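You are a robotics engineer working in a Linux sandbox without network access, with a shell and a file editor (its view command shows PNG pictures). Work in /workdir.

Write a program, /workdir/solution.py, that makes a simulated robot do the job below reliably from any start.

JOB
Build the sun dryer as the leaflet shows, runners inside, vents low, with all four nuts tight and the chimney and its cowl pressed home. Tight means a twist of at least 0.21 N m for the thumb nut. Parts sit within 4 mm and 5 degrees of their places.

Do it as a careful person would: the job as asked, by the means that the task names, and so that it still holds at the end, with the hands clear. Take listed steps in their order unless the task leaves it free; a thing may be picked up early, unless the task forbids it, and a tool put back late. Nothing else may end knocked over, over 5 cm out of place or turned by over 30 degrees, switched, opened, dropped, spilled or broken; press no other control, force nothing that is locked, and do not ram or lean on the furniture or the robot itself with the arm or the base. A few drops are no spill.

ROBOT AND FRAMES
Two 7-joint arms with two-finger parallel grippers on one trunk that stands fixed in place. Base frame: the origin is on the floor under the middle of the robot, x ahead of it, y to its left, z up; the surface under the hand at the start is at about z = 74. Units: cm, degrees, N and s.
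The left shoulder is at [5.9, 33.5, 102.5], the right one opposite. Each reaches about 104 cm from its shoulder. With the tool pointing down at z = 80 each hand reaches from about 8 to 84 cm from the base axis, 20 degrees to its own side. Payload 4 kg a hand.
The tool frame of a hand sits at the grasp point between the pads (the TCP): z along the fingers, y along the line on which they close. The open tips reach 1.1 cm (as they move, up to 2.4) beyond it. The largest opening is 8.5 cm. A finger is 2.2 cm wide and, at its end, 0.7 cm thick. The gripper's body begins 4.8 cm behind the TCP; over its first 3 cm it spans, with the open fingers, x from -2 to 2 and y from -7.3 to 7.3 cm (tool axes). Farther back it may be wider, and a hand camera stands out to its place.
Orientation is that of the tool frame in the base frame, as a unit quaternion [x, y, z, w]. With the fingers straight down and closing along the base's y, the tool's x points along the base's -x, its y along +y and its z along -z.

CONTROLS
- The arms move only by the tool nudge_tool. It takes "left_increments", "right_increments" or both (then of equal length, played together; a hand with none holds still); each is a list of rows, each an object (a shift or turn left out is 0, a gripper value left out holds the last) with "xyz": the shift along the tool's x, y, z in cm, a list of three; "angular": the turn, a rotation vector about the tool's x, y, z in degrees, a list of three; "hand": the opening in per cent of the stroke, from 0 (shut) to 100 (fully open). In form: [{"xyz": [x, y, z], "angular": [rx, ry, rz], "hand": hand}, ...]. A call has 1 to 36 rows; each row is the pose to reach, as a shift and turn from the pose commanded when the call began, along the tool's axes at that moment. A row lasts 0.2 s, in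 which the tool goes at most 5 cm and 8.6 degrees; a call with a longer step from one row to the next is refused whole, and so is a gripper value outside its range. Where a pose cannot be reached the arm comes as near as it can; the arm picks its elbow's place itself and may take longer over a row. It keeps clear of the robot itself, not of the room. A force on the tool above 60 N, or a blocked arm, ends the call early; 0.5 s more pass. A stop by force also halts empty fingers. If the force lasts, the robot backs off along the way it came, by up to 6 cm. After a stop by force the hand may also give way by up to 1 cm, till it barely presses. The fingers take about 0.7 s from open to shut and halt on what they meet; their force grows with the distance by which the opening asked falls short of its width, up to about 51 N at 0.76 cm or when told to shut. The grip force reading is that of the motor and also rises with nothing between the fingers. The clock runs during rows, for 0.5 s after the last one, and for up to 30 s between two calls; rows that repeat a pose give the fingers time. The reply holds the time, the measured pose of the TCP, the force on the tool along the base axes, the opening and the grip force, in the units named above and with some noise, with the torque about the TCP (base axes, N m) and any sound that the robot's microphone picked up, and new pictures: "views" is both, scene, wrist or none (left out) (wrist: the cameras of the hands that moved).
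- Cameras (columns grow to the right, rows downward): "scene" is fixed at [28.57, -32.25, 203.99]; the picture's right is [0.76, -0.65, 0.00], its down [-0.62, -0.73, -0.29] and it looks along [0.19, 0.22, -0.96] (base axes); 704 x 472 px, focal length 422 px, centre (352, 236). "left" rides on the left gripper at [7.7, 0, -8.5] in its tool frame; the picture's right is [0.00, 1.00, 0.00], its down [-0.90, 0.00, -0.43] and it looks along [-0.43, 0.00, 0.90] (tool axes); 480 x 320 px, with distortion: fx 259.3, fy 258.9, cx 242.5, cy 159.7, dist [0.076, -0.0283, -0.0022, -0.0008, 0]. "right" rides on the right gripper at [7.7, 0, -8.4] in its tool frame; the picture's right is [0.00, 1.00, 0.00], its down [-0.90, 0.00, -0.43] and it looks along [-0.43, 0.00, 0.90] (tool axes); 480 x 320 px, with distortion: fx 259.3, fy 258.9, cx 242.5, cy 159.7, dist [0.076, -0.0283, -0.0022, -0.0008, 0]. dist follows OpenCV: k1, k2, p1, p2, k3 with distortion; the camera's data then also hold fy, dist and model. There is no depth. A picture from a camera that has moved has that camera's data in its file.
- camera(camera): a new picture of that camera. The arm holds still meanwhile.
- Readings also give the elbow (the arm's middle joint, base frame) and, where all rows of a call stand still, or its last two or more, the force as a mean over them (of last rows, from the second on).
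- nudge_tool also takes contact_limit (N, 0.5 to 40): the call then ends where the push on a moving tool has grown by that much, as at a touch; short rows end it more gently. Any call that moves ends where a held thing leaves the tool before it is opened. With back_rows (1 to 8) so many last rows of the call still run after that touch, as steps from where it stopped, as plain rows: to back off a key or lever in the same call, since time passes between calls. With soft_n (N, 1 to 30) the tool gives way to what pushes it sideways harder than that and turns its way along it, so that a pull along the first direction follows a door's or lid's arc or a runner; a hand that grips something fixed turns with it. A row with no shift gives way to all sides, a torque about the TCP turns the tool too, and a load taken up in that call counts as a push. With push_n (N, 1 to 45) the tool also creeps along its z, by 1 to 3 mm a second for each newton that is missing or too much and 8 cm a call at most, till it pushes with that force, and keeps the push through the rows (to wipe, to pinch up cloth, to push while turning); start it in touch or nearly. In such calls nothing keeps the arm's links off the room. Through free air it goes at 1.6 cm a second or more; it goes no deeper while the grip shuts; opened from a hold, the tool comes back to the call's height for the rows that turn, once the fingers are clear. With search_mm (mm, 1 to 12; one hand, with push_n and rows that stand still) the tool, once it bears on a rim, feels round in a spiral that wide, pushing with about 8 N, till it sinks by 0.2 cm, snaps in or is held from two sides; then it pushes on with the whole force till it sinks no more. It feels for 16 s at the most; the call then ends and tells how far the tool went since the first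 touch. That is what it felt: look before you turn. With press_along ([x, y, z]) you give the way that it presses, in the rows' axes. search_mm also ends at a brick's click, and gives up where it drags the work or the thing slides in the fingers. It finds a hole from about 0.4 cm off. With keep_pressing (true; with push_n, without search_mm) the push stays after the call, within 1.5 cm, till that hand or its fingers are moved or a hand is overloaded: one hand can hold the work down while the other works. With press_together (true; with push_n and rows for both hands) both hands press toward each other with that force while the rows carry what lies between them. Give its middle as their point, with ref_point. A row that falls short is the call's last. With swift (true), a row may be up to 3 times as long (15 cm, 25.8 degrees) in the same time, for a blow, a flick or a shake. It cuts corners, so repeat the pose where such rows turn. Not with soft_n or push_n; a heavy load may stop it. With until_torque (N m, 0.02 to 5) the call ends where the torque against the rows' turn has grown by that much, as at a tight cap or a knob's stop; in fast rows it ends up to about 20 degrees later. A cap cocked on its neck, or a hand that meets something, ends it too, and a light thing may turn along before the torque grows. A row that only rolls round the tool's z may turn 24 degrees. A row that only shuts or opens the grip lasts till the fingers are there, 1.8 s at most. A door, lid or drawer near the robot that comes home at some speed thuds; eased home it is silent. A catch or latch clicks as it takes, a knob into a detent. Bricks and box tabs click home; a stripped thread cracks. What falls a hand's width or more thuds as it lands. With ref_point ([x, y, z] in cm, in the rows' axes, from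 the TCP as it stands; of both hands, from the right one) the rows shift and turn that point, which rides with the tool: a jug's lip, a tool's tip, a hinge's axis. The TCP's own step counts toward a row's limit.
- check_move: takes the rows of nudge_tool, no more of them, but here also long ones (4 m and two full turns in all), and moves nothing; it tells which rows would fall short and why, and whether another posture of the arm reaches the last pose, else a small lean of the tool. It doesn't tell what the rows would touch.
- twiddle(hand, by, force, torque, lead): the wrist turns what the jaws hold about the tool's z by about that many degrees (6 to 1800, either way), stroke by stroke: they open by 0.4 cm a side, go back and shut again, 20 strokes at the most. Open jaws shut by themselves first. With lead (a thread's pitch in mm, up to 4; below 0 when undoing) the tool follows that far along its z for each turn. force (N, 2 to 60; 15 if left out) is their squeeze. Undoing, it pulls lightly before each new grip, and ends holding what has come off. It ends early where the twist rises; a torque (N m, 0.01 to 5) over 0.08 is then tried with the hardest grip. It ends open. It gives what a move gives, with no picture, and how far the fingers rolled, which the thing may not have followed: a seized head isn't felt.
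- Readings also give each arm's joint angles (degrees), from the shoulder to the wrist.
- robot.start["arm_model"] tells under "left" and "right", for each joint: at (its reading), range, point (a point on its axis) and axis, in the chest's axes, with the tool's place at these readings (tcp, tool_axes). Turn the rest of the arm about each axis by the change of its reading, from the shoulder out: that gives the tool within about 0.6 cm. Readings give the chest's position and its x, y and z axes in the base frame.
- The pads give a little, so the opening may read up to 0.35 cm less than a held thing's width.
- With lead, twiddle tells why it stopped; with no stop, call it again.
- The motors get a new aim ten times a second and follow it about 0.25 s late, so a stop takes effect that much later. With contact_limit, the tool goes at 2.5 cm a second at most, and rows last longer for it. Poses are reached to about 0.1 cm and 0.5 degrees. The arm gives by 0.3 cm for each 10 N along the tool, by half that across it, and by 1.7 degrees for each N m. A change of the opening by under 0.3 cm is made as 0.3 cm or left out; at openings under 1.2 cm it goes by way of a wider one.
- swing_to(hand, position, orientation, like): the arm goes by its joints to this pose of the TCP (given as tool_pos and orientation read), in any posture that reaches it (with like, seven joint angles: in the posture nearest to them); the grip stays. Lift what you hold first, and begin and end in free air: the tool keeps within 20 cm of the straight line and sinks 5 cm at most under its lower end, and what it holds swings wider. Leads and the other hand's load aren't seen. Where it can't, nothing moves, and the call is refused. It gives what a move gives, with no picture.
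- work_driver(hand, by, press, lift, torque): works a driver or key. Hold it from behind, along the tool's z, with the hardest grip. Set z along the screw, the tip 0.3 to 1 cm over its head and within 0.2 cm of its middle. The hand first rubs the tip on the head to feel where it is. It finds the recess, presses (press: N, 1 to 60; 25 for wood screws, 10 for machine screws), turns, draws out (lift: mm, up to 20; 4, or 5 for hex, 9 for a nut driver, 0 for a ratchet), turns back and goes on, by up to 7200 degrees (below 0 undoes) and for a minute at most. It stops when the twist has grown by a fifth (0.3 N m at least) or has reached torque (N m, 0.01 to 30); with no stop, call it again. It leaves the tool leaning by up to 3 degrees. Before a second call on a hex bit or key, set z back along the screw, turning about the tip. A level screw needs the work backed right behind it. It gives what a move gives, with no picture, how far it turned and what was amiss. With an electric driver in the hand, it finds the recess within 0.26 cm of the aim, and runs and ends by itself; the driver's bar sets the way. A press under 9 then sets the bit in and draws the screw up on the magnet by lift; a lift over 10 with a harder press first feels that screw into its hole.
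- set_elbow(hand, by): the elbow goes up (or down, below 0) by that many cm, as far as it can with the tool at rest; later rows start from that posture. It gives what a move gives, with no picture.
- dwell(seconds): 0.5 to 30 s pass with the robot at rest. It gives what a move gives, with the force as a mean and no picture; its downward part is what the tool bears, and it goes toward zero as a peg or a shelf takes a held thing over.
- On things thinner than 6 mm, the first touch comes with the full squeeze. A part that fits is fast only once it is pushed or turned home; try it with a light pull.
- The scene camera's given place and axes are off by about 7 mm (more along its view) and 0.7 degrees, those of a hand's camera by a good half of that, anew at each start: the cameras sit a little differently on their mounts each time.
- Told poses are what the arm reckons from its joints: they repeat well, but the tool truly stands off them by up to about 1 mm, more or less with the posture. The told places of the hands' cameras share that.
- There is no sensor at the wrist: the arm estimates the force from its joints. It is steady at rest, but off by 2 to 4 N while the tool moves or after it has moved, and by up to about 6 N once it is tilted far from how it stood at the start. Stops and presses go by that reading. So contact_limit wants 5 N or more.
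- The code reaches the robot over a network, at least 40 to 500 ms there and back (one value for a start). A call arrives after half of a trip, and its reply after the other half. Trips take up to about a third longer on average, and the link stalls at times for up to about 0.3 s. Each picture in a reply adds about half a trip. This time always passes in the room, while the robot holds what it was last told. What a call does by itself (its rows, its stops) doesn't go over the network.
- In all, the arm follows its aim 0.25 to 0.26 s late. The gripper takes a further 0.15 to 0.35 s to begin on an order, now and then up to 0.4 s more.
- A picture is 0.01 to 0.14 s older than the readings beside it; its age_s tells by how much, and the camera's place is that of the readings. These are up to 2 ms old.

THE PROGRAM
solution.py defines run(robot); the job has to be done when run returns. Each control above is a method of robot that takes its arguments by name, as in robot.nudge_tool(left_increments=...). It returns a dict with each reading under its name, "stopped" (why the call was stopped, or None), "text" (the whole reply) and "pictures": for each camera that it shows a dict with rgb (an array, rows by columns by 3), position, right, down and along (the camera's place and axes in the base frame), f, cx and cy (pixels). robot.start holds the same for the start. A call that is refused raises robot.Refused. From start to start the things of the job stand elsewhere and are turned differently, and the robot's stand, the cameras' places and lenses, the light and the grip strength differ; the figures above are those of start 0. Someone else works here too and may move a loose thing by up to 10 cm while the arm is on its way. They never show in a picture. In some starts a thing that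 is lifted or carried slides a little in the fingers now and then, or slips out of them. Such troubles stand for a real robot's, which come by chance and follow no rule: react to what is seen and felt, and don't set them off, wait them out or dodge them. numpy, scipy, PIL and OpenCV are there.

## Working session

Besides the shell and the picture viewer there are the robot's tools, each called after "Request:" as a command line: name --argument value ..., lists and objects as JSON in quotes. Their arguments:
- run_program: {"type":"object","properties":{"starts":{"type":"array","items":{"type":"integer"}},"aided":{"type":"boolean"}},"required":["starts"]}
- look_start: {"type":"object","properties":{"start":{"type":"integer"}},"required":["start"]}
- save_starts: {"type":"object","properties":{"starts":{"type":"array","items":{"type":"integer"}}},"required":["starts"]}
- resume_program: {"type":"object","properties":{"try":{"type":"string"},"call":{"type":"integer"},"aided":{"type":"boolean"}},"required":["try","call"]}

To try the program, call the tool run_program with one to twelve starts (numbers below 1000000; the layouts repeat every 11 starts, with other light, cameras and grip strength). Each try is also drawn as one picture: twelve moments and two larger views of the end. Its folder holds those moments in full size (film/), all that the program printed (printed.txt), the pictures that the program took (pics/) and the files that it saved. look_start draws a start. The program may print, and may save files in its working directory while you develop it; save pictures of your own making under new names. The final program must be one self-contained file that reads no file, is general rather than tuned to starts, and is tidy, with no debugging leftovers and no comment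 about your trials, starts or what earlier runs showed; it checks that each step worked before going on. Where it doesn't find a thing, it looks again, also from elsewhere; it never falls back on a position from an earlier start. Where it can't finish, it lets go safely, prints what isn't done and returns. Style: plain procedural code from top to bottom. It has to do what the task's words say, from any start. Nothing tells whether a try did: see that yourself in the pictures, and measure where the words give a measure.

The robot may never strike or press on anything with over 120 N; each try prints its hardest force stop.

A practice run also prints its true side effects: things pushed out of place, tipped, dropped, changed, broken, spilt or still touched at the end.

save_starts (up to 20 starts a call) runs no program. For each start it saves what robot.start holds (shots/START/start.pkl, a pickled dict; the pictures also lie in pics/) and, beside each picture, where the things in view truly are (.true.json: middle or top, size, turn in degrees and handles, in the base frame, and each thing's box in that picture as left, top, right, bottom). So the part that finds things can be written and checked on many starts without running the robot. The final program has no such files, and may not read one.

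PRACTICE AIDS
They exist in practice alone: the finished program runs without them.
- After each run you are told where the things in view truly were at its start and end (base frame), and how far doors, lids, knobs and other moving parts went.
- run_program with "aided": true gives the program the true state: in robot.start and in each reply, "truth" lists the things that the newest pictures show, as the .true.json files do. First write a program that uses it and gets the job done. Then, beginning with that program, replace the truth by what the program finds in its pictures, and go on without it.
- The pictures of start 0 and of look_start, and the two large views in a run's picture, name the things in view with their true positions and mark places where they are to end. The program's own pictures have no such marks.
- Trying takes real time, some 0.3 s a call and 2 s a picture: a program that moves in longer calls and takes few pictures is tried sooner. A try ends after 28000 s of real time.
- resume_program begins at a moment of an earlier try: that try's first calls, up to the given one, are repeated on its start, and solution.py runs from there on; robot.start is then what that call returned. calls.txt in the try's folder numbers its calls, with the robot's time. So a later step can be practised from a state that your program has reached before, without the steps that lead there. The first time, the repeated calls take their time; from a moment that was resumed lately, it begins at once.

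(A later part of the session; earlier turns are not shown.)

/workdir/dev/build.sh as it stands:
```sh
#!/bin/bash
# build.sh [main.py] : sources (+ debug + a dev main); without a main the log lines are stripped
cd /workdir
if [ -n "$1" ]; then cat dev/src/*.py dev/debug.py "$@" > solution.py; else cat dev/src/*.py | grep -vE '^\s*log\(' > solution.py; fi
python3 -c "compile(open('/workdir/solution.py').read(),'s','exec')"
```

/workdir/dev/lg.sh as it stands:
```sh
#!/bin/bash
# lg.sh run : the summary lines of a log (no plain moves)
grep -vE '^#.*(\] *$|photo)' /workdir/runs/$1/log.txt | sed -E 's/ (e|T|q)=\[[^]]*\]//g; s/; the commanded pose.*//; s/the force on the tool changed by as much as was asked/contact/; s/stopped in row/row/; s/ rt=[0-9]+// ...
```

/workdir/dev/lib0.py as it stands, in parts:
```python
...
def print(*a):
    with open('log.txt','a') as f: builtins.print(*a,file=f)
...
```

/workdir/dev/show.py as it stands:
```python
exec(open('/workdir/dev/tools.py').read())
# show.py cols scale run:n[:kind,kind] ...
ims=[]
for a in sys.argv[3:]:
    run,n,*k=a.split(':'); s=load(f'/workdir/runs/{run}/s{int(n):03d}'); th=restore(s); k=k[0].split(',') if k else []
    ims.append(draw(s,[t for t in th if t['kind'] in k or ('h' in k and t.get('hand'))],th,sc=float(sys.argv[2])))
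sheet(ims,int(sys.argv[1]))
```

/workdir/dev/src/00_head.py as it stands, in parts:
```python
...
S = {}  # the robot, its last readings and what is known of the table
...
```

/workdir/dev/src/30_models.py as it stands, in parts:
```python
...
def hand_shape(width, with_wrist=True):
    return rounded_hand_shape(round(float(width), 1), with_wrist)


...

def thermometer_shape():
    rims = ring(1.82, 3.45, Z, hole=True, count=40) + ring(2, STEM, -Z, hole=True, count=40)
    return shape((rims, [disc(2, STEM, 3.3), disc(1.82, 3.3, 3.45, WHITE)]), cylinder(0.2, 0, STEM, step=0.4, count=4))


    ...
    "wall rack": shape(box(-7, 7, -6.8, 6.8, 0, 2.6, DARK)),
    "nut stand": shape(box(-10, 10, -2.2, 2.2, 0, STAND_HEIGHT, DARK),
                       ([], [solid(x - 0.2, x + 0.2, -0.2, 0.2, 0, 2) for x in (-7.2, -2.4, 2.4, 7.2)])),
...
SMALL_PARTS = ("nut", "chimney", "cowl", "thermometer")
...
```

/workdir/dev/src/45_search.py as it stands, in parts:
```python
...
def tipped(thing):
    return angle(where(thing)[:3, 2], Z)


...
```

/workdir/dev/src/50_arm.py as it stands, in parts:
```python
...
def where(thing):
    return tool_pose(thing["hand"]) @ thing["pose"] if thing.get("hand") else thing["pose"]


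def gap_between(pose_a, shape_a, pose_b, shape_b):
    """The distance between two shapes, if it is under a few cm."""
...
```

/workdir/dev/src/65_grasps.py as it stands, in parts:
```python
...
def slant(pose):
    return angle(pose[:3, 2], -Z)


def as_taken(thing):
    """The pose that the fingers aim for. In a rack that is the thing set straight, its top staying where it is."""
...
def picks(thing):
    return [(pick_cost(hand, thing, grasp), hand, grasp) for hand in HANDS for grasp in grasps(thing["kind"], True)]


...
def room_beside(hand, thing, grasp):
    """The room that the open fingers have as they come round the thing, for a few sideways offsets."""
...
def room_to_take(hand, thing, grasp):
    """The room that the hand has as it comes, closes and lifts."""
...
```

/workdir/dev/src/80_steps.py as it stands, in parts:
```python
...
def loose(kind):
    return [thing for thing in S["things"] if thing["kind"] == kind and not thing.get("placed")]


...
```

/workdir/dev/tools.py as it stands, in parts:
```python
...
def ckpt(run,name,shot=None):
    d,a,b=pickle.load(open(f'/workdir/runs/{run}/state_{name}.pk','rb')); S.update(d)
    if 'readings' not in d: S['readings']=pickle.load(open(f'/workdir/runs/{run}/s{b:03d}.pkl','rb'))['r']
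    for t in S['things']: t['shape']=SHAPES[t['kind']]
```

```bash
cd /workdir; cat > dev/t.py <<'E'
from plan_all import *
def rep(t):
  print(t['pose'].round(2),t.get('stray'))
  rows=[]
  for c,h,g in sorted([p for p in picks(t) if p[0]<np.inf],key=lambda p:p[0]):
    pose=as_taken(t)@g.pose
    r=max(room_beside(h,t,g))[0]
    gaps={o['kind']:round(float(gap_between(pose,hand_shape(g.opening),where(o),o['shape'])),2) for o in S['things'] if o is not t}
    rows.append((round(c,1),h,round(slant(pose)),pose[:3,2].round(2),round(pose[2,3],2),round(r,2),round(room_to_take(h,t,g),2),{k:v for k,v in gaps.items() if v<0.5}))
  for r in rows[:12]: print(*r)
ckpt('023_start30','0'); rep(loose('thermometer')[0])
for t in S['things']:
    if t['kind'] in SMALL_PARTS+('block','nut stand','base'): print(t['kind'],t['pose'][:3,3],tipped(t))
E
cd dev; timeout 550 python3 t.py; cd ..; dev/lg.sh 023_start30 | grep -iE 'thermo|TROUBLE|HANDOVER'; grep -l thermometer runs/02[12]_start19/log.txt; dev/lg.sh 022_start19 | grep -iE 'thermo|TROUBLE|HANDOVER'
```

```text
[[ 0.66 -0.23  0.72 31.84]
 [ 0.16  0.97  0.17  6.87]
 [-0.74 -0.    0.67 73.98]
 [ 0.    0.    0.    1.  ]] True
0.0 right 2 [ 0.04  0.01 -1.  ] 77.52 -0.06 -0.06 {'nut': -0.18}
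0.0 right 2 [ 0.04  0.01 -1.  ] 77.52 -0.06 -0.06 {'nut': -0.18}
0.0 left 2 [ 0.04  0.01 -1.  ] 77.52 -0.06 -0.06 {'nut': -0.18}
0.0 left 2 [ 0.04  0.01 -1.  ] 77.52 -0.06 -0.06 {'nut': -0.18}
0.1 left 8 [-0.13 -0.03 -0.99] 77.5 -0.06 -0.06 {'nut': -0.15}
0.1 left 8 [-0.13 -0.03 -0.99] 77.5 -0.06 -0.06 {'nut': -0.15}
0.1 right 8 [-0.13 -0.03 -0.99] 77.5 -0.06 -0.06 {'nut': -0.15}
0.1 right 8 [-0.13 -0.03 -0.99] 77.5 -0.06 -0.06 {'nut': -0.15}
0.3 left 18 [-0.29 -0.07 -0.95] 77.44 -0.04 -0.04 {'nut': -0.16}
0.3 right 18 [-0.29 -0.07 -0.95] 77.44 -0.04 -0.04 {'nut': -0.16}
0.4 left 18 [-0.29 -0.07 -0.95] 77.44 -0.04 -0.04 {'nut': -0.16}
0.4 right 18 [-0.29 -0.07 -0.95] 77.44 -0.04 -0.04 {'nut': -0.16}
base [50.88  -6.423 76.4  ] 0.022804705222654462
nut stand [45.455 15.39  73.999] 0.03215086680447033
block [29.461  4.148 74.   ] 0.004394427614768265
nut [66.494 17.538 73.999] 0.006785009163259199
nut [78.718 17.055 73.999] 0.005149824136462463
nut [54.719 27.237 73.999] 0.016452263256621084
nut [32.549 10.834 75.698] 179.9860328135623
chimney [ 32.616 -16.57   75.827] 92.18025257464238
cowl [30.588 -4.758 73.998] 0.014434856262789519
thermometer [31.845  6.867 73.983] 47.646304087033954
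stray thermometer 14 1.4 ['0.92/226/48', '0.92/224/48', '0.91/220/47', '0.67/111/47', '0.65/104/47'] [31.84 6.87 73.98] 26
thermometer [31.84 6.87 73.98] yaw 13.4 tip 47.6 seen 0.92 
TROUBLE the fingers closed to 0.0 cm on the heat plate
TROUBLE the heat plate was not where it had been
HANDOVER nut right 1.3 164.99663979304418
PLAN thermometer pick_to_hand_over right 0.7 slant 12 (4.0, 5.5, 0.75, 0.5)
pre-grasp thermometer 0.86 38.0 [ 0. -0.07 0.01 -0.63 -0.31 0.57]
HANDOVER thermometer right 31.5 119.84009097817685
HANDOVER thermometer left 0.6 179.9369072953059
STEP DONE thermometer
runs/021_start19/log.txt
runs/022_start19/log.txt
stray thermometer 14 0.5 ['0.42/7/90', '0.38/-1/47', '0.34/-3/90', '0.35/-8/90', '0.32/-10/90'] [85.65 13.82 78.75] 26
thermometer [81.06 13.02 74.14] yaw -3.3 tip 47.0 seen 0.46 
TROUBLE the right hand did not get there (row 14 (right hand): the held thing left the tool
TROUBLE the vented wall did not go in
TROUBLE the vented wall did not go in
TROUBLE the fingers met something on their way to the nut
HANDOVER nut left 0.4 179.68711496985807
```

```bash
cd /workdir; dev/build.sh /dev/null; tail -3 solution.py; grep -c '"truth"' dev/src/*.py | grep -v ':0'; df -h /workdir | tail -1
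```

```text
        if t['kind'] in SHAPES: t['shape']=SHAPES[t['kind']]
def inventory():
    for t in S['things']: log(t['kind'],where(t)[:3,3],'yaw %.1f tip %.1f seen %.2f'%(heading(where(t)),tipped(t),t.get('seen',0)),'placed' if t.get('placed') else '')
/dev/vda        252G   17G   66G  20% /
```

Request:
run_program --starts '[50,51,52,53,54,55,56,57,58,59,60]' --aided true

```text
start 50: the program ran to its end; ended at 1678 s after 450 calls; force stops 0; side effects: none; picture: runs/027_start50/film.png
truly, at the start (base frame, cm): dryer base middle [49.2, -15.4, 75.2], turned -90.0 degrees; corner post middle [33.5, -37.8, 82.4], turned -90.0 degrees; corner post middle [38.7, -37.9, 82.4], turned -90.0 degrees; corner post middle [43.9, -37.9, 82.4], turned -90.0 degrees; corner post middle [49.1, -38.0, 82.4], turned -90.0 degrees; end wall middle [66.7, -21.5, 80.3], turned 73.0 degrees; vented wall middle [73.8, -23.7, 80.3], turned -107.0 degrees; end wall middle [69.9, -22.5, 80.3], turned 73.0 degrees; vented wall middle [77.0, -24.7, 80.3], turned -107.0 degrees; heat plate middle [65.5, 31.9, 75.4], turned -94.0 degrees; drying screen middle [33.8, -58.1, 75.4], turned -94.0 degrees; drying screen middle [72.5, -54.3, 75.4], turned -57.0 degrees; glazed lid middle [39.0, 35.8, 75.9], turned 79.0 degrees; thermometer middle [37.4, 11.1, 75.7], turned -104.0 degrees; thumb nut middle [28.0, 8.2, 74.8], turned 133.0 degrees; thumb nut middle [71.0, 3.0, 74.8], turned -65.0 degrees
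truly, at the end (base frame, cm): dryer base middle [49.2, -15.4, 75.2], turned -90.0 degrees; corner post middle [40.1, -2.1, 82.2], turned -92.0 degrees; corner post middle [40.0, -28.6, 82.2], turned -2.0 degrees; end wall middle [49.2, -28.2, 81.9], turned 0.0 degrees; vented wall middle [58.4, -15.5, 81.9], turned -90.0 degrees; vented wall middle [40.0, -15.4, 81.9], turned -90.0 degrees; heat plate middle [49.2, -15.5, 77.8], turned -90.0 degrees; drying screen middle [49.2, -15.3, 82.2], turned -90.0 degrees; drying screen middle [49.3, -15.3, 85.0], turned -90.0 degrees; glazed lid middle [49.2, -15.5, 89.3], turned -90.0 degrees; thermometer middle [49.3, -7.7, 88.3], turned -104.0 degrees; thumb nut middle [58.3, -28.7, 89.4], turned 39.0 degrees; thumb nut middle [58.5, -2.3, 89.4], turned -104.0 degrees; thumb nut middle [40.1, -2.1, 89.4], turned 41.0 degrees; thumb nut middle [40.0, -28.6, 89.4], turned 88.0 degrees; chimney middle [49.2, -23.3, 91.9], turned 89.0 degrees
the heat plate did not go in
the heat plate did not go in
The sun dryer is built.

start 51: the program ran to its end; ended at 347 s after 114 calls; force stops 0; side effects: none; picture: runs/027_start51/film.png
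truly, at the start (base frame, cm): dryer base middle [50.4, -9.4, 75.2], turned -90.0 degrees; corner post middle [46.6, -31.2, 82.4], turned -99.0 degrees; corner post middle [51.7, -32.1, 82.4], turned -99.0 degrees; corner post middle [56.8, -32.9, 82.4], turned -99.0 degrees; corner post middle [62.0, -33.7, 82.4], turned -99.0 degrees; end wall middle [68.5, -3.5, 80.3], turned 89.0 degrees; vented wall middle [76.0, -3.6, 80.3], turned -91.0 degrees; end wall middle [71.9, -3.6, 80.3], turned 89.0 degrees; vented wall middle [79.4, -3.7, 80.3], turned -91.0 degrees; heat plate middle [67.5, 36.2, 75.4], turned -84.0 degrees; drying screen middle [36.4, -55.2, 75.4], turned -82.0 degrees; drying screen middle [72.3, -59.0, 75.4], turned -128.0 degrees; glazed lid middle [37.9, 35.9, 75.9], turned -87.0 degrees; thermometer middle [29.8, 10.5, 75.7], turned -23.0 degrees; thumb nut middle [71.4, 10.7, 74.8], turned 129.0 degrees; thumb nut middle [34.0, -6.9, 74.8], turned 28.0 degrees
truly, at the end (base frame, cm): dryer base middle [50.3, -9.5, 75.2], turned -90.0 degrees; corner post middle [46.6, -31.0, 82.4], turned -99.0 degrees; corner post middle [51.7, -32.1, 82.4], turned -99.0 degrees; corner post middle [56.8, -32.9, 82.4], turned -99.0 degrees; corner post middle [62.0, -33.7, 82.4], turned -99.0 degrees; end wall middle [68.5, -3.5, 80.3], turned 89.0 degrees; vented wall middle [76.0, -3.6, 80.3], turned -91.0 degrees; end wall middle [71.9, -3.6, 80.3], turned 89.0 degrees; vented wall middle [79.4, -3.7, 80.3], turned -91.0 degrees; heat plate middle [67.5, 36.2, 75.4], turned -84.0 degrees; drying screen middle [36.4, -55.2, 75.4], turned -82.0 degrees; drying screen middle [72.3, -59.0, 75.4], turned -128.0 degrees; glazed lid middle [37.9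, 35.9, 75.9], turned -87.0 degrees; thermometer middle [29.8, 10.5, 75.7], turned -23.0 degrees; thumb nut middle [71.4, 10.7, 74.8], turned 129.0 degrees; thumb nut middle [34.0, -6.9, 74.8], turned 28.0 degrees
the post did not go in
the post did not go in
the post did not go in
the post did not go in
the post did not go in
the post did not go in
the post did not go in
the post did not go in
the post did not go in
Not built in: post, post, post, post, end wall, end wall, vented wall, vented wall, heat plate, screen, screen, lid, nut, nut, nut, nut, chimney, thermometer, cowl

start 52: the program ran to its end; ended at 3179 s after 880 calls; force stops 0; side effects: none; picture: runs/027_start52/film.png
truly, at the start (base frame, cm): dryer base middle [50.9, -6.5, 75.2], turned -87.0 degrees; corner post middle [45.6, -28.5, 82.4], turned -88.0 degrees; corner post middle [50.8, -28.3, 82.4], turned -88.0 degrees; corner post middle [56.0, -28.2, 82.4], turned -88.0 degrees; corner post middle [61.2, -28.0, 82.4], turned -88.0 degrees; end wall middle [67.1, -8.1, 80.3], turned 90.0 degrees; vented wall middle [74.5, -8.1, 80.3], turned -90.0 degrees; end wall middle [70.5, -8.1, 80.3], turned 90.0 degrees; vented wall middle [77.9, -8.1, 80.3], turned -90.0 degrees; heat plate middle [63.3, 47.2, 75.4], turned 88.0 degrees; drying screen middle [36.7, -49.5, 75.4], turned -81.0 degrees; drying screen middle [64.5, -53.4, 75.4], turned -49.0 degrees; glazed lid middle [38.3, 41.3, 75.9], turned -86.0 degrees; thermometer middle [33.1, 7.1, 75.2], turned 97.0 degrees; thumb nut middle [32.5, 10.8, 74.8], turned -112.0 degrees; thumb nut middle [78.7, 17.0, 74.8], turned 74.0 degrees
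truly, at the end (base frame, cm): dryer base middle [50.9, -6.5, 75.2], turned -87.0 degrees; corner post middle [41.0, 6.2, 82.2], turned -89.0 degrees; corner post middle [42.4, -20.1, 82.2], turned 1.0 degrees; corner post middle [60.7, -19.2, 82.2], turned 91.0 degrees; end wall middle [51.5, -19.3, 81.9], turned 3.0 degrees; vented wall middle [60.0, -5.9, 81.9], turned -87.0 degrees; vented wall middle [41.7, -6.9, 81.9], turned -87.0 degrees; heat plate middle [50.7, -6.4, 77.8], turned 93.0 degrees; drying screen middle [50.8, -6.4, 82.2], turned -87.0 degrees; drying screen middle [50.9, -6.4, 85.0], turned -87.0 degrees; glazed lid middle [50.9, -6.4, 89.3], turned -87.0 degrees; thermometer middle [32.7, 6.8, 76.0], turned 150.0 degrees; thumb nut middle [60.7, -19.2, 89.4], turned -53.0 degrees; thumb nut middle [59.4, 7.2, 89.4], turned 17.0 degrees; thumb nut middle [42.4, -20.1, 89.4], turned 40.0 degrees; thumb nut middle [41.0, 6.2, 89.4], turned 175.0 degrees
the vented wall did not go in
the nut was not where it had been
the fingers met something on their way to the nut
the fingers met something on their way to the nut
the thermometer was not where it had been
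no thermometer is to be found
no thermometer is to be found
no thermometer is to be found
no thermometer is to be found
no thermometer is to be found
no thermometer is to be found
no thermometer is to be found
no thermometer is to be found
Not built in: thermometer, cowl

start 53: the program ran to its end; ended at 1805 s after 437 calls; force stops 0; side effects: none; picture: runs/027_start53/film.png
truly, at the start (base frame, cm): dryer base middle [45.2, -19.5, 75.2], turned -88.0 degrees; corner post middle [35.4, -43.1, 82.4], turned -94.0 degrees; corner post middle [40.6, -43.4, 82.4], turned -94.0 degrees; corner post middle [45.8, -43.8, 82.4], turned -94.0 degrees; corner post middle [51.0, -44.2, 82.4], turned -94.0 degrees; end wall middle [63.7, -27.1, 80.3], turned 85.0 degrees; vented wall middle [71.2, -27.8, 80.3], turned -95.0 degrees; end wall middle [67.1, -27.4, 80.3], turned 85.0 degrees; vented wall middle [74.5, -28.1, 80.3], turned -95.0 degrees; heat plate middle [59.9, 23.5, 75.4], turned 105.0 degrees; drying screen middle [28.7, -64.4, 75.4], turned -95.0 degrees; drying screen middle [49.4, -73.0, 75.4], turned 95.0 degrees; glazed lid middle [32.2, 24.5, 75.9], turned -84.0 degrees; thermometer middle [26.8, -16.4, 75.2], turned 29.0 degrees; thumb nut middle [32.8, 3.3, 74.8], turned -117.0 degrees; thumb nut middle [62.0, -0.4, 74.8], turned 146.0 degrees
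truly, at the end (base frame, cm): dryer base middle [45.2, -19.5, 75.2], turned -88.0 degrees; corner post middle [54.9, -32.3, 82.2], turned 91.0 degrees; corner post middle [36.5, -33.1, 82.2], turned 1.0 degrees; corner post middle [35.5, -6.6, 82.2], turned -89.0 degrees; end wall middle [45.7, -32.3, 81.9], turned 3.0 degrees; vented wall middle [54.3, -19.1, 81.9], turned -88.0 degrees; end wall middle [44.6, -6.7, 81.9], turned -178.0 degrees; vented wall middle [36.0, -19.8, 81.9], turned -88.0 degrees; heat plate middle [45.0, -19.5, 77.8], turned 92.0 degrees; drying screen middle [45.2, -19.5, 82.2], turned -88.0 degrees; drying screen middle [45.2, -19.5, 85.0], turned 92.0 degrees; glazed lid middle [45.3, -19.4, 89.3], turned -88.0 degrees; thermometer middle [44.9, -11.7, 88.3], turned -9.0 degrees; thumb nut middle [35.5, -6.6, 89.4], turned -138.0 degrees; thumb nut middle [54.9, -32.3, 89.4], turned 90.0 degrees; thumb nut middle [36.5, -33.1, 89.4], turned -106.0 degrees
The sun dryer is built.

start 54: the program ran to its end; ended at 1542 s after 417 calls; force stops 0; side effects: none; picture: runs/027_start54/film.png
truly, at the start (base frame, cm): dryer base middle [55.6, -20.8, 75.2], turned -91.0 degrees; corner post middle [54.9, -46.4, 82.4], turned -84.0 degrees; corner post middle [60.1, -45.8, 82.4], turned -84.0 degrees; corner post middle [65.3, -45.3, 82.4], turned -84.0 degrees; corner post middle [70.4, -44.7, 82.4], turned -84.0 degrees; end wall middle [75.4, -22.9, 80.3], turned 88.0 degrees; vented wall middle [82.9, -23.2, 80.3], turned -92.0 degrees; end wall middle [78.8, -23.1, 80.3], turned 88.0 degrees; vented wall middle [86.3, -23.3, 80.3], turned -92.0 degrees; heat plate middle [73.5, 27.4, 75.4], turned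 -77.0 degrees; drying screen middle [39.4, -63.8, 75.4], turned -91.0 degrees; drying screen middle [71.8, -66.4, 75.4], turned 134.0 degrees; glazed lid middle [44.8, 29.5, 75.9], turned 83.0 degrees; thermometer middle [36.2, -22.9, 75.7], turned -74.0 degrees; thumb nut middle [35.9, 1.3, 74.8], turned 167.0 degrees; thumb nut middle [29.4, -3.1, 74.8], turned 20.0 degrees
truly, at the end (base frame, cm): dryer base middle [55.6, -20.8, 75.2], turned -91.0 degrees; corner post middle [64.7, -34.1, 82.2], turned 88.0 degrees; corner post middle [46.6, -7.5, 82.2], turned -92.0 degrees; corner post middle [46.3, -33.9, 82.2], turned -3.0 degrees; end wall middle [55.4, -33.6, 81.9], turned 0.0 degrees; vented wall middle [46.4, -20.6, 81.9], turned -90.0 degrees; end wall middle [55.7, -7.9, 81.9], turned 180.0 degrees; vented wall middle [64.8, -20.8, 81.9], turned -90.0 degrees; heat plate middle [55.5, -20.9, 77.8], turned -90.0 degrees; drying screen middle [55.6, -20.8, 82.2], turned -91.0 degrees; drying screen middle [55.5, -20.7, 85.0], turned -91.0 degrees; glazed lid middle [55.6, -20.7, 89.3], turned -90.0 degrees; thermometer middle [55.7, -12.8, 88.3], turned -75.0 degrees; thumb nut middle [46.6, -7.5, 89.4], turned 123.0 degrees; thumb nut middle [64.7, -34.1, 89.4], turned -45.0 degrees; thumb nut middle [64.9, -7.6, 89.4], turned 75.0 degrees
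The sun dryer is built.

start 55: the program ran to its end; ended at 1567 s after 443 calls; force stops 0; side effects: none; picture: runs/027_start55/film.png
truly, at the start (base frame, cm): dryer base middle [49.2, -9.9, 75.2], turned -85.0 degrees; corner post middle [50.0, -32.5, 82.4], turned -90.0 degrees; corner post middle [55.2, -32.5, 82.4], turned -90.0 degrees; corner post middle [60.4, -32.5, 82.4], turned -90.0 degrees; corner post middle [65.6, -32.5, 82.4], turned -90.0 degrees; end wall middle [69.3, -6.9, 80.3], turned 105.0 degrees; vented wall middle [76.4, -5.0, 80.3], turned -75.0 degrees; end wall middle [72.5, -6.1, 80.3], turned 105.0 degrees; vented wall middle [79.7, -4.1, 80.3], turned -75.0 degrees; heat plate middle [64.5, 33.8, 75.4], turned -89.0 degrees; drying screen middle [35.9, -54.5, 75.4], turned -86.0 degrees; drying screen middle [68.8, -53.5, 75.4], turned -54.0 degrees; glazed lid middle [39.5, 40.6, 75.9], turned -84.0 degrees; thermometer middle [35.2, 15.9, 75.7], turned -135.0 degrees; thumb nut middle [25.1, 11.2, 74.8], turned -129.0 degrees; thumb nut middle [46.8, 13.3, 76.0], turned 115.0 degrees
truly, at the end (base frame, cm): dryer base middle [49.2, -9.9, 75.2], turned -85.0 degrees; corner post middle [38.9, 2.6, 82.2], turned -87.0 degrees; corner post middle [59.4, -22.3, 82.2], turned 93.0 degrees; end wall middle [48.1, 2.9, 81.9], turned -175.0 degrees; vented wall middle [58.3, -9.2, 81.9], turned -85.0 degrees; end wall middle [50.2, -22.7, 81.9], turned 5.0 degrees; vented wall middle [40.0, -10.5, 81.9], turned -85.0 degrees; heat plate middle [49.2, -9.9, 77.8], turned -85.0 degrees; drying screen middle [49.2, -9.9, 82.2], turned -85.0 degrees; drying screen middle [49.1, -9.8, 85.0], turned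 -85.0 degrees; glazed lid middle [49.2, -9.9, 89.3], turned -85.0 degrees; thermometer middle [48.5, -2.2, 88.3], turned -175.0 degrees; thumb nut middle [59.4, -22.3, 89.4], turned 128.0 degrees; thumb nut middle [38.9, 2.6, 89.4], turned 41.0 degrees; thumb nut middle [57.3, 4.0, 89.4], turned -102.0 degrees; thumb nut middle [41.0, -23.8, 89.4], turned -88.0 degrees
the post has to be taken in another way
the vented wall did not go in
the vented wall did not go in
the screen has left the fingers
The sun dryer is built.

start 56: the program ran to its end; ended at 1866 s after 471 calls; force stops 0; side effects: none; picture: runs/027_start56/film.png
truly, at the start (base frame, cm): dryer base middle [51.4, -8.6, 75.2], turned -89.0 degrees; corner post middle [51.9, -29.0, 82.4], turned -90.0 degrees; corner post middle [57.1, -29.0, 82.4], turned -90.0 degrees; corner post middle [62.3, -29.0, 82.4], turned -90.0 degrees; corner post middle [67.5, -29.0, 82.4], turned -90.0 degrees; end wall middle [68.1, -8.4, 80.3], turned 90.0 degrees; vented wall middle [75.5, -8.4, 80.3], turned -90.0 degrees; end wall middle [71.5, -8.4, 80.3], turned 90.0 degrees; vented wall middle [78.9, -8.4, 80.3], turned -90.0 degrees; heat plate middle [65.3, 30.4, 75.4], turned -177.0 degrees; drying screen middle [38.5, -50.2, 75.4], turned -86.0 degrees; drying screen middle [63.9, -53.6, 75.4], turned 110.0 degrees; glazed lid middle [38.6, 35.1, 75.9], turned -86.0 degrees; thermometer middle [32.0, -10.5, 75.7], turned -163.0 degrees; thumb nut middle [24.9, 13.3, 74.8], turned -122.0 degrees; thumb nut middle [45.6, 14.3, 74.8], turned 140.0 degrees
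truly, at the end (base frame, cm): dryer base middle [51.4, -8.6, 75.2], turned -89.0 degrees; corner post middle [41.9, 4.4, 82.2], turned -90.0 degrees; end wall middle [51.6, -21.4, 81.9], turned 1.0 degrees; end wall middle [51.1, 4.2, 81.9], turned -179.0 degrees; vented wall middle [42.2, -8.7, 81.9], turned -89.0 degrees; heat plate middle [51.4, -8.7, 77.8], turned 91.0 degrees; drying screen middle [51.4, -8.6, 82.2], turned -88.0 degrees; drying screen middle [51.4, -8.6, 85.0], turned 91.0 degrees; glazed lid middle [51.3, -8.5, 89.3], turned -89.0 degrees; thermometer middle [51.1, -0.7, 88.3], turned 151.0 degrees; thumb nut middle [41.9, 4.4, 89.4], turned 175.0 degrees; thumb nut middle [60.8, -21.6, 89.4], turned 29.0 degrees; thumb nut middle [42.5, -22.0, 89.4], turned -49.0 degrees; chimney middle [51.5, -16.3, 91.9], turned 142.0 degrees; cowl middle [51.5, -16.3, 97.1], turned -37.0 degrees; post block middle [59.7, -29.0, 75.3], turned -90.0 degrees
the right hand did not get there (stopped in row 10 (right hand): the held thing left the tool; the commanded pose is now the measured one)
the chimney did not go in
The sun dryer is built.

start 57: the program ran to its end; ended at 418 s after 134 calls; force stops 0; side effects: none; picture: runs/027_start57/film.png
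truly, at the start (base frame, cm): dryer base middle [50.0, -15.0, 75.2], turned -90.0 degrees; corner post middle [45.1, -36.3, 82.4], turned -99.0 degrees; corner post middle [50.2, -37.1, 82.4], turned -99.0 degrees; corner post middle [55.3, -37.9, 82.4], turned -99.0 degrees; corner post middle [60.5, -38.8, 82.4], turned -99.0 degrees; end wall middle [67.4, -24.2, 80.3], turned 95.0 degrees; vented wall middle [74.8, -23.5, 80.3], turned -85.0 degrees; end wall middle [70.8, -23.9, 80.3], turned 95.0 degrees; vented wall middle [78.2, -23.2, 80.3], turned -85.0 degrees; heat plate middle [66.6, 34.8, 75.4], turned -116.0 degrees; drying screen middle [33.6, -66.8, 75.4], turned 96.0 degrees; drying screen middle [63.4, -62.1, 75.4], turned 15.0 degrees; glazed lid middle [38.3, 36.6, 75.9], turned -98.0 degrees; thermometer middle [27.6, -21.2, 75.7], turned -5.0 degrees; thumb nut middle [41.9, 13.9, 74.8], turned -74.0 degrees; thumb nut middle [76.2, 2.4, 74.8], turned 134.0 degrees
truly, at the end (base frame, cm): dryer base middle [50.0, -15.0, 75.2], turned -90.0 degrees; corner post middle [40.8, -1.8, 82.2], turned -90.0 degrees; corner post middle [50.2, -37.1, 82.4], turned -99.0 degrees; corner post middle [55.3, -38.0, 82.4], turned -99.0 degrees; corner post middle [60.5, -38.8, 82.4], turned -99.0 degrees; end wall middle [67.4, -24.2, 80.3], turned 95.0 degrees; vented wall middle [74.8, -23.5, 80.3], turned -85.0 degrees; end wall middle [70.8, -23.9, 80.3], turned 95.0 degrees; vented wall middle [78.2, -23.2, 80.3], turned -85.0 degrees; heat plate middle [66.6, 34.8, 75.4], turned -116.0 degrees; drying screen middle [33.6, -66.8, 75.4], turned 96.0 degrees; drying screen middle [63.4, -62.1, 75.4], turned 15.0 degrees; glazed lid middle [38.3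, 36.6, 75.9], turned -98.0 degrees; thermometer middle [27.6, -21.2, 75.7], turned -5.0 degrees; thumb nut middle [41.9, 13.9, 74.8], turned -74.0 degrees; thumb nut middle [76.2, 2.4, 74.8], turned 134.0 degrees
the post did not go in
the post did not go in
the post did not go in
the post did not go in
the post did not go in
the post did not go in
the post did not go in
the post did not go in
the post did not go in
Not built in: post, post, post, end wall, end wall, vented wall, vented wall, heat plate, screen, screen, lid, nut, nut, nut, nut, chimney, thermometer, cowl

start 58: the program ran to its end; ended at 1607 s after 441 calls; force stops 0; side effects: none; picture: runs/027_start58/film.png
truly, at the start (base frame, cm): dryer base middle [49.8, -14.1, 75.2], turned -96.0 degrees; corner post middle [40.8, -38.2, 82.4], turned -86.0 degrees; corner post middle [46.0, -37.8, 82.4], turned -86.0 degrees; corner post middle [51.2, -37.4, 82.4], turned -86.0 degrees; corner post middle [56.4, -37.1, 82.4], turned -86.0 degrees; end wall middle [69.5, -26.5, 80.3], turned 119.0 degrees; vented wall middle [76.1, -22.9, 80.3], turned -61.0 degrees; end wall middle [72.5, -24.8, 80.3], turned 119.0 degrees; vented wall middle [79.0, -21.2, 80.3], turned -61.0 degrees; heat plate middle [63.9, 28.6, 75.4], turned 104.0 degrees; drying screen middle [37.8, -57.7, 75.4], turned -91.0 degrees; drying screen middle [69.2, -59.0, 75.4], turned -69.0 degrees; glazed lid middle [36.3, 35.9, 75.9], turned 79.0 degrees; thermometer middle [28.5, -27.1, 75.7], turned 120.0 degrees; thumb nut middle [34.3, 5.7, 74.8], turned -89.0 degrees; thumb nut middle [68.2, -3.1, 74.8], turned -39.0 degrees
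truly, at the end (base frame, cm): dryer base middle [49.8, -14.1, 75.2], turned -96.0 degrees; corner post middle [57.5, -28.2, 82.2], turned 82.0 degrees; corner post middle [39.2, -26.3, 82.2], turned -8.0 degrees; corner post middle [42.0, 0.0, 82.2], turned -98.0 degrees; end wall middle [51.1, -1.4, 81.9], turned 174.0 degrees; vented wall middle [58.9, -15.0, 81.9], turned -96.0 degrees; end wall middle [48.4, -26.8, 81.9], turned -6.0 degrees; vented wall middle [40.6, -13.2, 81.9], turned -96.0 degrees; heat plate middle [49.8, -14.1, 77.8], turned 84.0 degrees; drying screen middle [49.8, -14.0, 82.2], turned -96.0 degrees; drying screen middle [49.8, -14.1, 85.0], turned -96.0 degrees; glazed lid middle [49.6, -14.2, 89.3], turned -96.0 degrees; thermometer middle [50.5, -6.4, 88.3], turned 159.0 degrees; thumb nut middle [57.5, -28.2, 89.4], turned -169.0 degrees; thumb nut middle [42.0, 0.0, 89.4], turned -71.0 degrees; thumb nut middle [39.2, -26.3, 89.4], turned -100.0 degrees
the lid did not go in
the chimney has turned in the fingers
the chimney has turned in the fingers
The sun dryer is built.

start 59: the program ran to its end; ended at 430 s after 210 calls; force stops 0; side effects: none; picture: runs/027_start59/film.png
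truly, at the start (base frame, cm): dryer base middle [50.0, -15.0, 75.2], turned -90.0 degrees; corner post middle [39.0, -35.5, 82.4], turned -94.0 degrees; corner post middle [44.1, -35.8, 82.4], turned -94.0 degrees; corner post middle [49.3, -36.2, 82.4], turned -94.0 degrees; corner post middle [54.5, -36.5, 82.4], turned -94.0 degrees; end wall middle [67.4, -15.2, 80.3], turned 72.0 degrees; vented wall middle [74.4, -17.6, 80.3], turned -108.0 degrees; end wall middle [70.6, -16.3, 80.3], turned 72.0 degrees; vented wall middle [77.7, -18.6, 80.3], turned -108.0 degrees; heat plate middle [67.5, 25.8, 75.4], turned 79.0 degrees; drying screen middle [38.2, -66.1, 75.4], turned -86.0 degrees; drying screen middle [69.2, -56.6, 75.4], turned -51.0 degrees; glazed lid middle [43.7, 29.4, 75.9], turned 91.0 degrees; thermometer middle [26.2, 2.8, 75.7], turned 93.0 degrees; thumb nut middle [68.2, 1.9, 74.8], turned -29.0 degrees; thumb nut middle [25.2, 14.5, 74.8], turned 93.0 degrees
truly, at the end (base frame, cm): dryer base middle [50.0, -15.0, 75.2], turned -90.0 degrees; corner post middle [59.2, -28.2, 82.2], turned 90.0 degrees; corner post middle [40.8, -1.8, 82.2], turned -90.0 degrees; corner post middle [40.8, -28.2, 82.2], turned 0.0 degrees; corner post middle [59.2, -1.8, 82.2], turned -180.0 degrees; end wall middle [50.0, -27.7, 81.9], turned 0.0 degrees; vented wall middle [59.3, -15.0, 81.9], turned -90.0 degrees; end wall middle [50.0, -2.2, 81.9], turned -180.0 degrees; vented wall middle [40.9, -14.9, 81.9], turned -90.0 degrees; heat plate middle [67.7, 26.5, 75.4], turned 79.0 degrees; drying screen middle [38.2, -66.1, 75.4], turned -86.0 degrees; drying screen middle [69.2, -56.6, 75.4], turned -51.0 degrees; glazed lid middle [43.7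, 29.4, 75.9], turned 91.0 degrees; thermometer middle [26.2, 2.8, 75.7], turned 93.0 degrees; thumb nut middle [68.2, 1.9, 74.8], turned -29.0 degrees; thumb nut middle [25.2, 14.5, 74.8], turned 93.0 degrees
the heat plate did not go in
the heat plate did not go in
the heat plate did not go in
the heat plate cannot be handed over
the heat plate cannot be handed over
the heat plate cannot be handed over
the heat plate cannot be handed over
the heat plate cannot be handed over
the heat plate cannot be handed over
Not built in: heat plate, screen, screen, lid, nut, nut, nut, nut, chimney, thermometer, cowl

start 60: the program ran to its end; ended at 1610 s after 429 calls; force stops 0; side effects: none; picture: runs/027_start60/film.png
truly, at the start (base frame, cm): dryer base middle [55.0, -13.4, 75.2], turned -91.0 degrees; corner post middle [58.8, -38.3, 82.4], turned -86.0 degrees; corner post middle [64.0, -37.9, 82.4], turned -86.0 degrees; corner post middle [69.2, -37.5, 82.4], turned -86.0 degrees; corner post middle [74.4, -37.1, 82.4], turned -86.0 degrees; end wall middle [70.5, -15.0, 80.3], turned 94.0 degrees; vented wall middle [77.9, -14.5, 80.3], turned -86.0 degrees; end wall middle [73.9, -14.8, 80.3], turned 94.0 degrees; vented wall middle [81.3, -14.3, 80.3], turned -86.0 degrees; heat plate middle [70.9, 30.9, 75.4], turned 155.0 degrees; drying screen middle [44.5, -60.2, 75.4], turned 83.0 degrees; drying screen middle [72.8, -56.5, 75.4], turned 154.0 degrees; glazed lid middle [43.0, 31.7, 75.9], turned -90.0 degrees; thermometer middle [36.6, -14.7, 75.7], turned 96.0 degrees; thumb nut middle [54.5, 9.7, 76.0], turned -165.0 degrees; thumb nut middle [76.2, 12.3, 74.8], turned 175.0 degrees
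truly, at the end (base frame, cm): dryer base middle [55.0, -13.4, 75.2], turned -91.0 degrees; corner post middle [45.6, -26.5, 82.2], turned -2.0 degrees; corner post middle [64.0, -26.8, 82.2], turned 88.0 degrees; corner post middle [46.0, -0.1, 82.2], turned -92.0 degrees; end wall middle [54.8, -26.2, 81.9], turned -1.0 degrees; vented wall middle [45.8, -13.3, 81.9], turned -91.0 degrees; end wall middle [55.2, -0.6, 81.9], turned 179.0 degrees; vented wall middle [64.2, -13.6, 81.9], turned -91.0 degrees; heat plate middle [54.9, -13.6, 77.8], turned 89.0 degrees; drying screen middle [54.9, -13.4, 82.2], turned 89.0 degrees; drying screen middle [55.1, -13.5, 85.0], turned -91.0 degrees; glazed lid middle [55.0, -13.5, 89.3], turned -91.0 degrees; thermometer middle [55.1, -5.7, 88.3], turned 143.0 degrees; thumb nut middle [64.0, -26.8, 89.4], turned 132.0 degrees; thumb nut middle [45.6, -26.5, 89.4], turned 126.0 degrees; thumb nut middle [64.4, -0.4, 89.4], turned -109.0 degrees
The sun dryer is built.
```

```bash
cd /workdir; dev/lg.sh 027_start51 200 | sed -n '/CHECKPOINT 0/,$p' | head -26; grep -E '^(base|post)' runs/027_start51/log.txt | head -6; echo; dev/lg.sh 027_start57 200 | sed -n '/CHECKPOINT 0/,$p' | head -30;  grep -E '^(base|post)' runs/027_start57/log.txt | head -6
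```

```text
CHECKPOINT 0 call 30
PLAN post transfer right 0.2 slant 0 (2.4, 3.9, 0.75, 0.0)
pre-grasp post 0.89 137.0 [-0.01 -0.04 0. -0.45 0.06 -0.01]
in hand 2 0.77 201.0 [-0.01 0.03 0.26 -0.28 0.59 0.03] host 0.93 all 0.93 [ 0.08 -0.06 -0.01 -0. -0.02 0.03]
#42 t=103.5 advance/install/lower r nudge n=9 p=[41.39, 3.85, 88.57] F=[0.8, -0.4, 0.4] w=2.4 row 5 (right hand): contact
lowered row 5 (right hand): contact
searched [ 0.02 0.09 1.87 -0.2 0.42 0.02]
TROUBLE the post did not go in
in hand 2 0.82 196.0 [ 0. -0.04 0.14 0.33 -0.63 -0.04] host 0.95 all 0.95 [-0.02 -0.05 -0. -0. -0.01 0.03]
#50 t=128.9 advance/install/lower r nudge n=10 p=[41.28, 3.76, 88.53] F=[1.7, -2.2, 0.2] w=2.4 row 6 (right hand): contact
lowered row 6 (right hand): contact
searched [-0.06 0.11 1.72 -0.14 0.99 -0.76]
TROUBLE the post did not go in
in hand 2 0.83 165.0 [ 0.01 0.01 0.32 0.12 -0.48 0.01] host 0.87 all 0.87 [-0.05 0.02 -0. -0. -0.01 0.03]
#58 t=154.8 advance/install/lower r nudge n=10 p=[41.29, 3.83, 88.49] F=[-0.9, -2.1, -0.6] w=2.4 row 8 (right hand): contact
lowered row 8 (right hand): contact
searched [-0.04 0.07 1.35 0.07 0.89 0.12]
TROUBLE the post did not go in
in hand 2 0.82 197.0 [ 0.01 0.01 -0.03 -0.14 -0.34 0.02] host 0.96 all 0.96 [ 0.04 0. -0.01 -0. -0. -0.03]
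#66 t=181.6 advance/install/lower r nudge n=9 p=[41.26, 3.81, 88.47] F=[1.1, -1.0, 0.7] w=2.4 row 7 (right hand): contact
lowered row 7 (right hand): contact
searched [-0.05 0.07 1.35 0.19 0.99 -0.1 ]
TROUBLE the post did not go in
in hand 2 0.82 200.0 [ 0.03 -0. 0.15 -0.04 -0.35 0. ] host 0.97 all 0.97 [ 0.01 -0.03 -0. 0. -0. -0.01]
#74 t=207.0 advance/install/lower r nudge n=9 p=[41.25, 3.81, 88.44] F=[-0.1, -0.7, -2.0] w=2.4 row 9 (right hand): contact
lowered row 9 (right hand): contact
base [50.38 -9.43 76.4 ] yaw -90.4 tip 0.0 seen 0.99 placed
post [ 46.56 -31.22  76.6 ] yaw -98.6 tip 0.1 seen 0.92 
post [ 51.72 -32.02  76.6 ] yaw -98.6 tip 0.4 seen 0.94 
post [ 56.83 -32.81  76.61] yaw -98.9 tip 0.2 seen 0.90 
post [ 61.98 -33.64  76.61] yaw -98.7 tip 0.2 seen 0.93 
post rack [ 54.27 -32.42  74.  ] yaw 81.1 tip 0.0 seen 0.00 

CHECKPOINT 0 call 30
PLAN post transfer right 0.2 slant 0 (2.4, 3.9, 0.75, 0.0)
pre-grasp post 0.91 129.0 [-0.09 -0.08 -0. -0.26 0.02 -0.07]
in hand 2 0.93 187.0 [ 0.06 -0.02 0. -0.26 -0.05 0. ] host 0.92 all 0.92 [-0.02 -0.02 -0.01 0. -0. -0.06]
lowered False [-0.01 0.01 0. 0.04 -0.04 -0.29]
placed 0.90 post 133.0 [-0.04 -0.02 0.01 -0.13 0.01 -0.2 ]
PLAN post transfer right 0.4 slant 0 (2.4, 3.9, 0.75, 0.0)
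pre-grasp post 0.95 148.0 [-0.05 -0.08 0. -0.29 0.09 -0.17]
in hand 2 0.79 219.0 [-0.01 0. 0.05 -0.15 -0.37 -0. ] host 0.96 all 0.95 [ 0.03 -0.06 -0.02 -0.01 0.02 0.05]
#58 t=130.7 advance/install/lower r nudge n=6 p=[40.91, -28.13, 90.36] F=[0.8, -1.2, -0.5] w=2.4 row 4 (right hand): contact
lowered row 4 (right hand): contact
searched [ 0.17 0.01 2.21 -0.02 0.35 1.2 ]
TROUBLE the post did not go in
in hand 2 0.73 217.0 [-0.08 -0.04 0.96 0.24 0.08 -0.03] host 0.90 all 0.90 [-0.05 -0. 0. -0.01 0.01 0.06]
#67 t=169.0 advance/install/lower r nudge n=10 p=[40.83, -28.14, 88.62] F=[0.7, -1.1, -1.1] w=2.4 row 8 (right hand): contact
lowered row 8 (right hand): contact
searched [ 0.03 0.07 1.18 0.94 0.18 -0.78]
TROUBLE the post did not go in
in hand 2 0.82 195.0 [ 0.05 0.02 -0.1 -0.06 -0.45 0. ] host 0.97 all 0.95 [-0. 0.05 0. -0. -0. 0.05]
#76 t=203.9 advance/install/lower r nudge n=9 p=[40.86, -28.15, 88.55] F=[1.6, -1.4, 0.0] w=2.4 row 8 (right hand): contact
lowered row 8 (right hand): contact
searched [ 0.03 0.12 1.22 0.25 0.52 -0.35]
TROUBLE the post did not go in
in hand 2 0.86 233.0 [-0.19 -0.01 0.19 0.09 1.79 -0.01] host 0.98 all 0.95 [ 0. -0. 0.02 -0.01 0. -0.07]
#85 t=240.0 advance/install/lower r nudge n=9 p=[40.89, -27.99, 88.49] F=[1.1, 1.1, -0.3] w=2.4 row 9 (right hand): contact
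lowered row 9 (right hand): contact
searched [ 0.02 -0.04 0.99 -0.64 1.01 0.2 ]
TROUBLE the post did not go in
in hand 2 0.82 199.0 [ 0.14 0.01 -0.39 0.07 -0.72 -0.01] host 0.78 all 0.80 [-0.01 -0.01 0.02 -0.02 -0.02 -0.06]
#94 t=274.3 advance/install/lower r nudge n=9 p=[40.82, -28.09, 88.45] F=[0.3, -1.5, 0.6] w=2.4 row 7 (right hand): contact
base [ 50.05 -14.99  76.4 ] yaw -89.9 tip 0.0 seen 0.98 placed
post [ 60.56 -38.76  76.6 ] yaw -98.8 tip 0.2 seen 0.96 
post [ 55.41 -37.95  76.59] yaw -98.8 tip 0.2 seen 0.94 
post [ 50.27 -37.13  76.58] yaw -99.4 tip 0.1 seen 0.90 
post [ 45.13 -36.3   76.58] yaw -99.4 tip 0.1 seen 0.93 
post rack [ 52.85 -37.53  74.  ] yaw -99.0 tip 0.0 seen 0.00 
```

```bash
cd /workdir; dev/lg.sh 027_start59 200 | sed -n '/CHECKPOINT 3/,$p' | head -30; echo; dev/lg.sh 027_start50 200 | sed -n '/CHECKPOINT 3/,/CHECKPOINT 4/p' | head -30
```

```text
CHECKPOINT 3 call 173
PLAN heat plate transfer left 0.6 slant 0 (0.6, 2.1, 0.75, 0.0)
pre-grasp heat plate 0.96 153.0 [-0. -0.05 -0. 0. 0.01 0.13]
in hand 2 0.88 225.0 [ 0.03 -0. 0.02 -0.1 -0.01 -0.03] host 0.81 all 0.77 [ 0.03 0.03 -0.04 -0.01 0.03 -0.08]
peek 0.79 [ 0.12 0. -0.05 0.02 -4.61 -0.01]
lowered True [ 0.1 -0.08 9.88 -0.5 -5.11 -0.08]
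TROUBLE the heat plate did not go in
in hand 2 0.89 251.0 [-0.07 0. 0.04 0.22 0.4 -0.04] host 0.95 all 0.81 [ 0. -0.08 -0.01 0. 0.03 0.01]
peek 0.82 [-0.06 0. 0.02 0.03 3.91 -0.01]
lowered True [-0.34 -0.06 9.85 -0.58 4.84 -0.13]
TROUBLE the heat plate did not go in
in hand 2 0.93 246.0 [ 0.01 0.01 -0. 0.06 -0. 0.07] host 0.92 all 0.71 [-0.03 0.03 -0. 0.01 0.01 -0.09]
peek 0.60 [-0.67 -0. -0.7 -0.03 -1.96 -0.04]
lowered True [ 0.78 -0.04 10.45 -0.23 -1.92 0.01]
TROUBLE the heat plate did not go in
TROUBLE the heat plate cannot be handed over
TROUBLE the heat plate cannot be handed over
TROUBLE the heat plate cannot be handed over
TROUBLE the heat plate cannot be handed over
TROUBLE the heat plate cannot be handed over
TROUBLE the heat plate cannot be handed over
#206 t=421.1 put_away/set_down l nudge n=10 p=[67.68, 26.59, 76.93] F=[-0.3, -0.3, -2.4] w=0.6 row 10 (left hand): contact

CHECKPOINT 3 call 180
PLAN heat plate transfer left 0.6 slant 0 (0.6, 2.1, 0.75, 0.0)
pre-grasp heat plate 0.95 153.0 [-0.07 -0.11 -0. -0.01 0. -0.03]
in hand 2 0.61 219.0 [-0.2 0.01 -0.4 0.03 0.59 -0.01] host 0.80 all 0.77 [-0.04 -0.11 -0.01 -0. 0.02 0.14]
peek 0.78 [ 0.12 0. 0.35 -0. -0.78 -0. ]
lowered False [-0. -0. 0.3 0.18 0.35 0.22]
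TROUBLE the heat plate did not go in
in hand 2 0.89 250.0 [ 0.22 0.02 0.4 -0. -0.38 -0.01] host 0.95 all 0.79 [-0.03 -0.01 -0.04 0.01 0.03 -0.08]
peek 0.78 [ 0.29 0. 0.05 -0.1 -4.72 -0. ]
lowered True [ 0.1 0.15 9.78 0.52 -5.51 0.05]
TROUBLE the heat plate did not go in
in hand 2 0.92 255.0 [-0.06 -0.01 -0.03 -0.08 0.46 0.06] host 0.60 all 0.70 [-0.05 0.02 -0.02 -0.01 0.01 0. ]
peek 0.92 [ 0.02 -0.01 -0. 0.07 -0.06 -0.06]
lowered False [-0.09 -0.03 -0.05 0.11 -0.03 0.15]
placed 0.93 heat plate 97.0 [-0.01 -0.04 0.38 0.28 0.02 -0.16]
STEP DONE heat plate
CHECKPOINT 4 call 215
```

```bash
cd /workdir; sed -n '/CHECKPOINT 0/,$p' runs/027_start51/log.txt | sed -E 's/ (T|q)=\[[^]]*\]//g; s/; the commanded.*//' | cut -c1-260 | head -28; python3 dev/show.py 2 1.6 027_start51:16:h,base 027_start51:17:h,base 027_start51:18:h,base 027_start51:19:h,base
```

```text
CHECKPOINT 0 call 30
PLAN post transfer right 0.2 slant 0 (2.4, 3.9, 0.75, 0.0)
#31 t=85.6 rt=309 pick_up/look_before_grasp/travel r nudge n=12  p=[46.59, -31.23, 93.57] e=[0.04, -0.01, -0.09, 0.33, -0.25, -0.35] F=[1.2, -1.0, -0.6] w=8.52 
#32 photo right s015
pre-grasp post 0.89 137.0 [-0.01 -0.04  0.   -0.45  0.06 -0.01]
#33 t=87.6 rt=312 fetch/pick_up/grip r nudge n=3  p=[46.56, -31.23, 90.08] e=[-0.03, -0.0, 0.02, -0.33, 0.14, 0.34] F=[0.8, 0.0, -1.9] w=3.92 
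#34 t=89.9 rt=314 fetch/pick_up/grip r nudge n=8 {'contact_limit': 9} p=[46.61, -31.24, 86.61] e=[0.02, -0.01, -0.05, 0.11, -0.01, -0.23] F=[-0.2, -1.8, -0.3] w=3.92 
#35 t=91.3 rt=317 pick_up/grip/set_opening r nudge n=1  p=[46.62, -31.23, 86.63] e=[0.01, 0.01, 0.02, 0.11, -0.01, -0.0] F=[-0.1, -1.7, -0.1] w=2.4 
#36 t=92.7 rt=320 fetch/pick_up/lift r nudge n=4  p=[46.59, -31.18, 90.29] e=[-0.03, 0.06, 0.06, -0.11, 0.01, -0.0] F=[0.2, 0.7, -1.3] w=2.4 
#37 t=97.0 rt=327 advance/install/travel r nudge n=18  p=[41.28, 3.73, 91.1] e=[-0.09, -0.1, -0.02, -0.01, -0.01, 0.19] F=[0.9, 0.3, 0.1] w=2.4 
#38 photo right s016
#39 t=100.0 rt=332 measure_in_hand/look_at/travel l nudge n=7  p=[52.68, 23.99, 95.64] e=[-0.08, 0.15, -0.03, 0.0, -0.01, 0.07] F=[-1.2, 2.3, 0.7] w=8.52 
#40 photo left s017
in hand 2 0.77 201.0 [-0.01  0.03  0.26 -0.28  0.59  0.03] host 0.93 all 0.93 [ 0.08 -0.06 -0.01 -0.   -0.02  0.03]
#41 t=101.9 rt=337 advance/install/lower r nudge n=5 {'contact_limit': 9} p=[41.38, 3.84, 88.84] e=[0.06, 0.07, -0.02, 0.19, -0.26, 0.02] F=[0.8, 0.2, 0.7] w=2.4 
#42 t=103.5 rt=340 advance/install/lower r nudge n=9 {'contact_limit': 7} p=[41.39, 3.85, 88.57] e=[0.07, 0.08, 1.51, -0.04, -0.03, 0.03] F=[0.8, -0.4, 0.4] w=2.4 stopped in row 5 (right hand): the force on the tool changed by as much as was asked
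lowered stopped in row 5 (right hand): the force on the tool changed by as much as was asked
#43 t=120.8 rt=373 install/lower/press r nudge n=2 {'push_n': 14, 'press_along': [0.010011619558456782, 0.0039698491457324635, 0.9999420022039166], 'search_mm': 3} p=[41.44, 3.68, 88.53] e=[0.05, -0.17, -0.04, 0.46, 0.23, -0.0] F=[-1.0, 1.3, 6.9] w=2.4  the ri
searched [ 0.02  0.09  1.87 -0.2   0.42  0.02]
#44 t=122.0 rt=376 advance/install/lower r nudge n=3  p=[41.47, 3.49, 90.93] e=[0.03, -0.19, -0.43, -0.8, -0.11, -0.11] F=[-0.6, -0.4, -2.1] w=2.4 
TROUBLE the post did not go in
#45 t=123.2 rt=378 advance/install/travel r nudge n=2  p=[41.33, 3.76, 91.37] e=[0.01, -0.01, 0.01, 0.19, -0.26, -0.09] F=[0.3, -1.0, -0.6] w=2.4 
#46 photo right s018
#47 t=125.0 rt=382 measure_in_hand/look_at/travel l nudge n=3  p=[50.48, 19.97, 101.17] e=[-0.03, 0.05, -0.0, 0.09, -0.11, 0.19] F=[-0.9, 0.9, -0.2] w=8.52 
#48 photo left s019
in hand 2 0.82 196.0 [ 0.   -0.04  0.14  0.33 -0.63 -0.04] host 0.95 all 0.95 [-0.02 -0.05 -0.   -0.   -0.01  0.03]
#49 t=127.0 rt=386 advance/install/lower r nudge n=5 {'contact_limit': 9} p=[41.27, 3.77, 89.05] e=[0.01, 0.01, 0.05, 0.07, 0.25, 0.04] F=[1.9, -1.8, -0.8] w=2.4 
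#50 t=128.9 rt=389 advance/install/lower r nudge n=10 {'contact_limit': 7} p=[41.28, 3.76, 88.53] e=[0.02, 0.0, 1.33, 0.19, 0.37, 0.04] F=[1.7, -2.2, 0.2] w=2.4 stopped in row 6 (right hand): the force on the tool changed by as much as was asked
```

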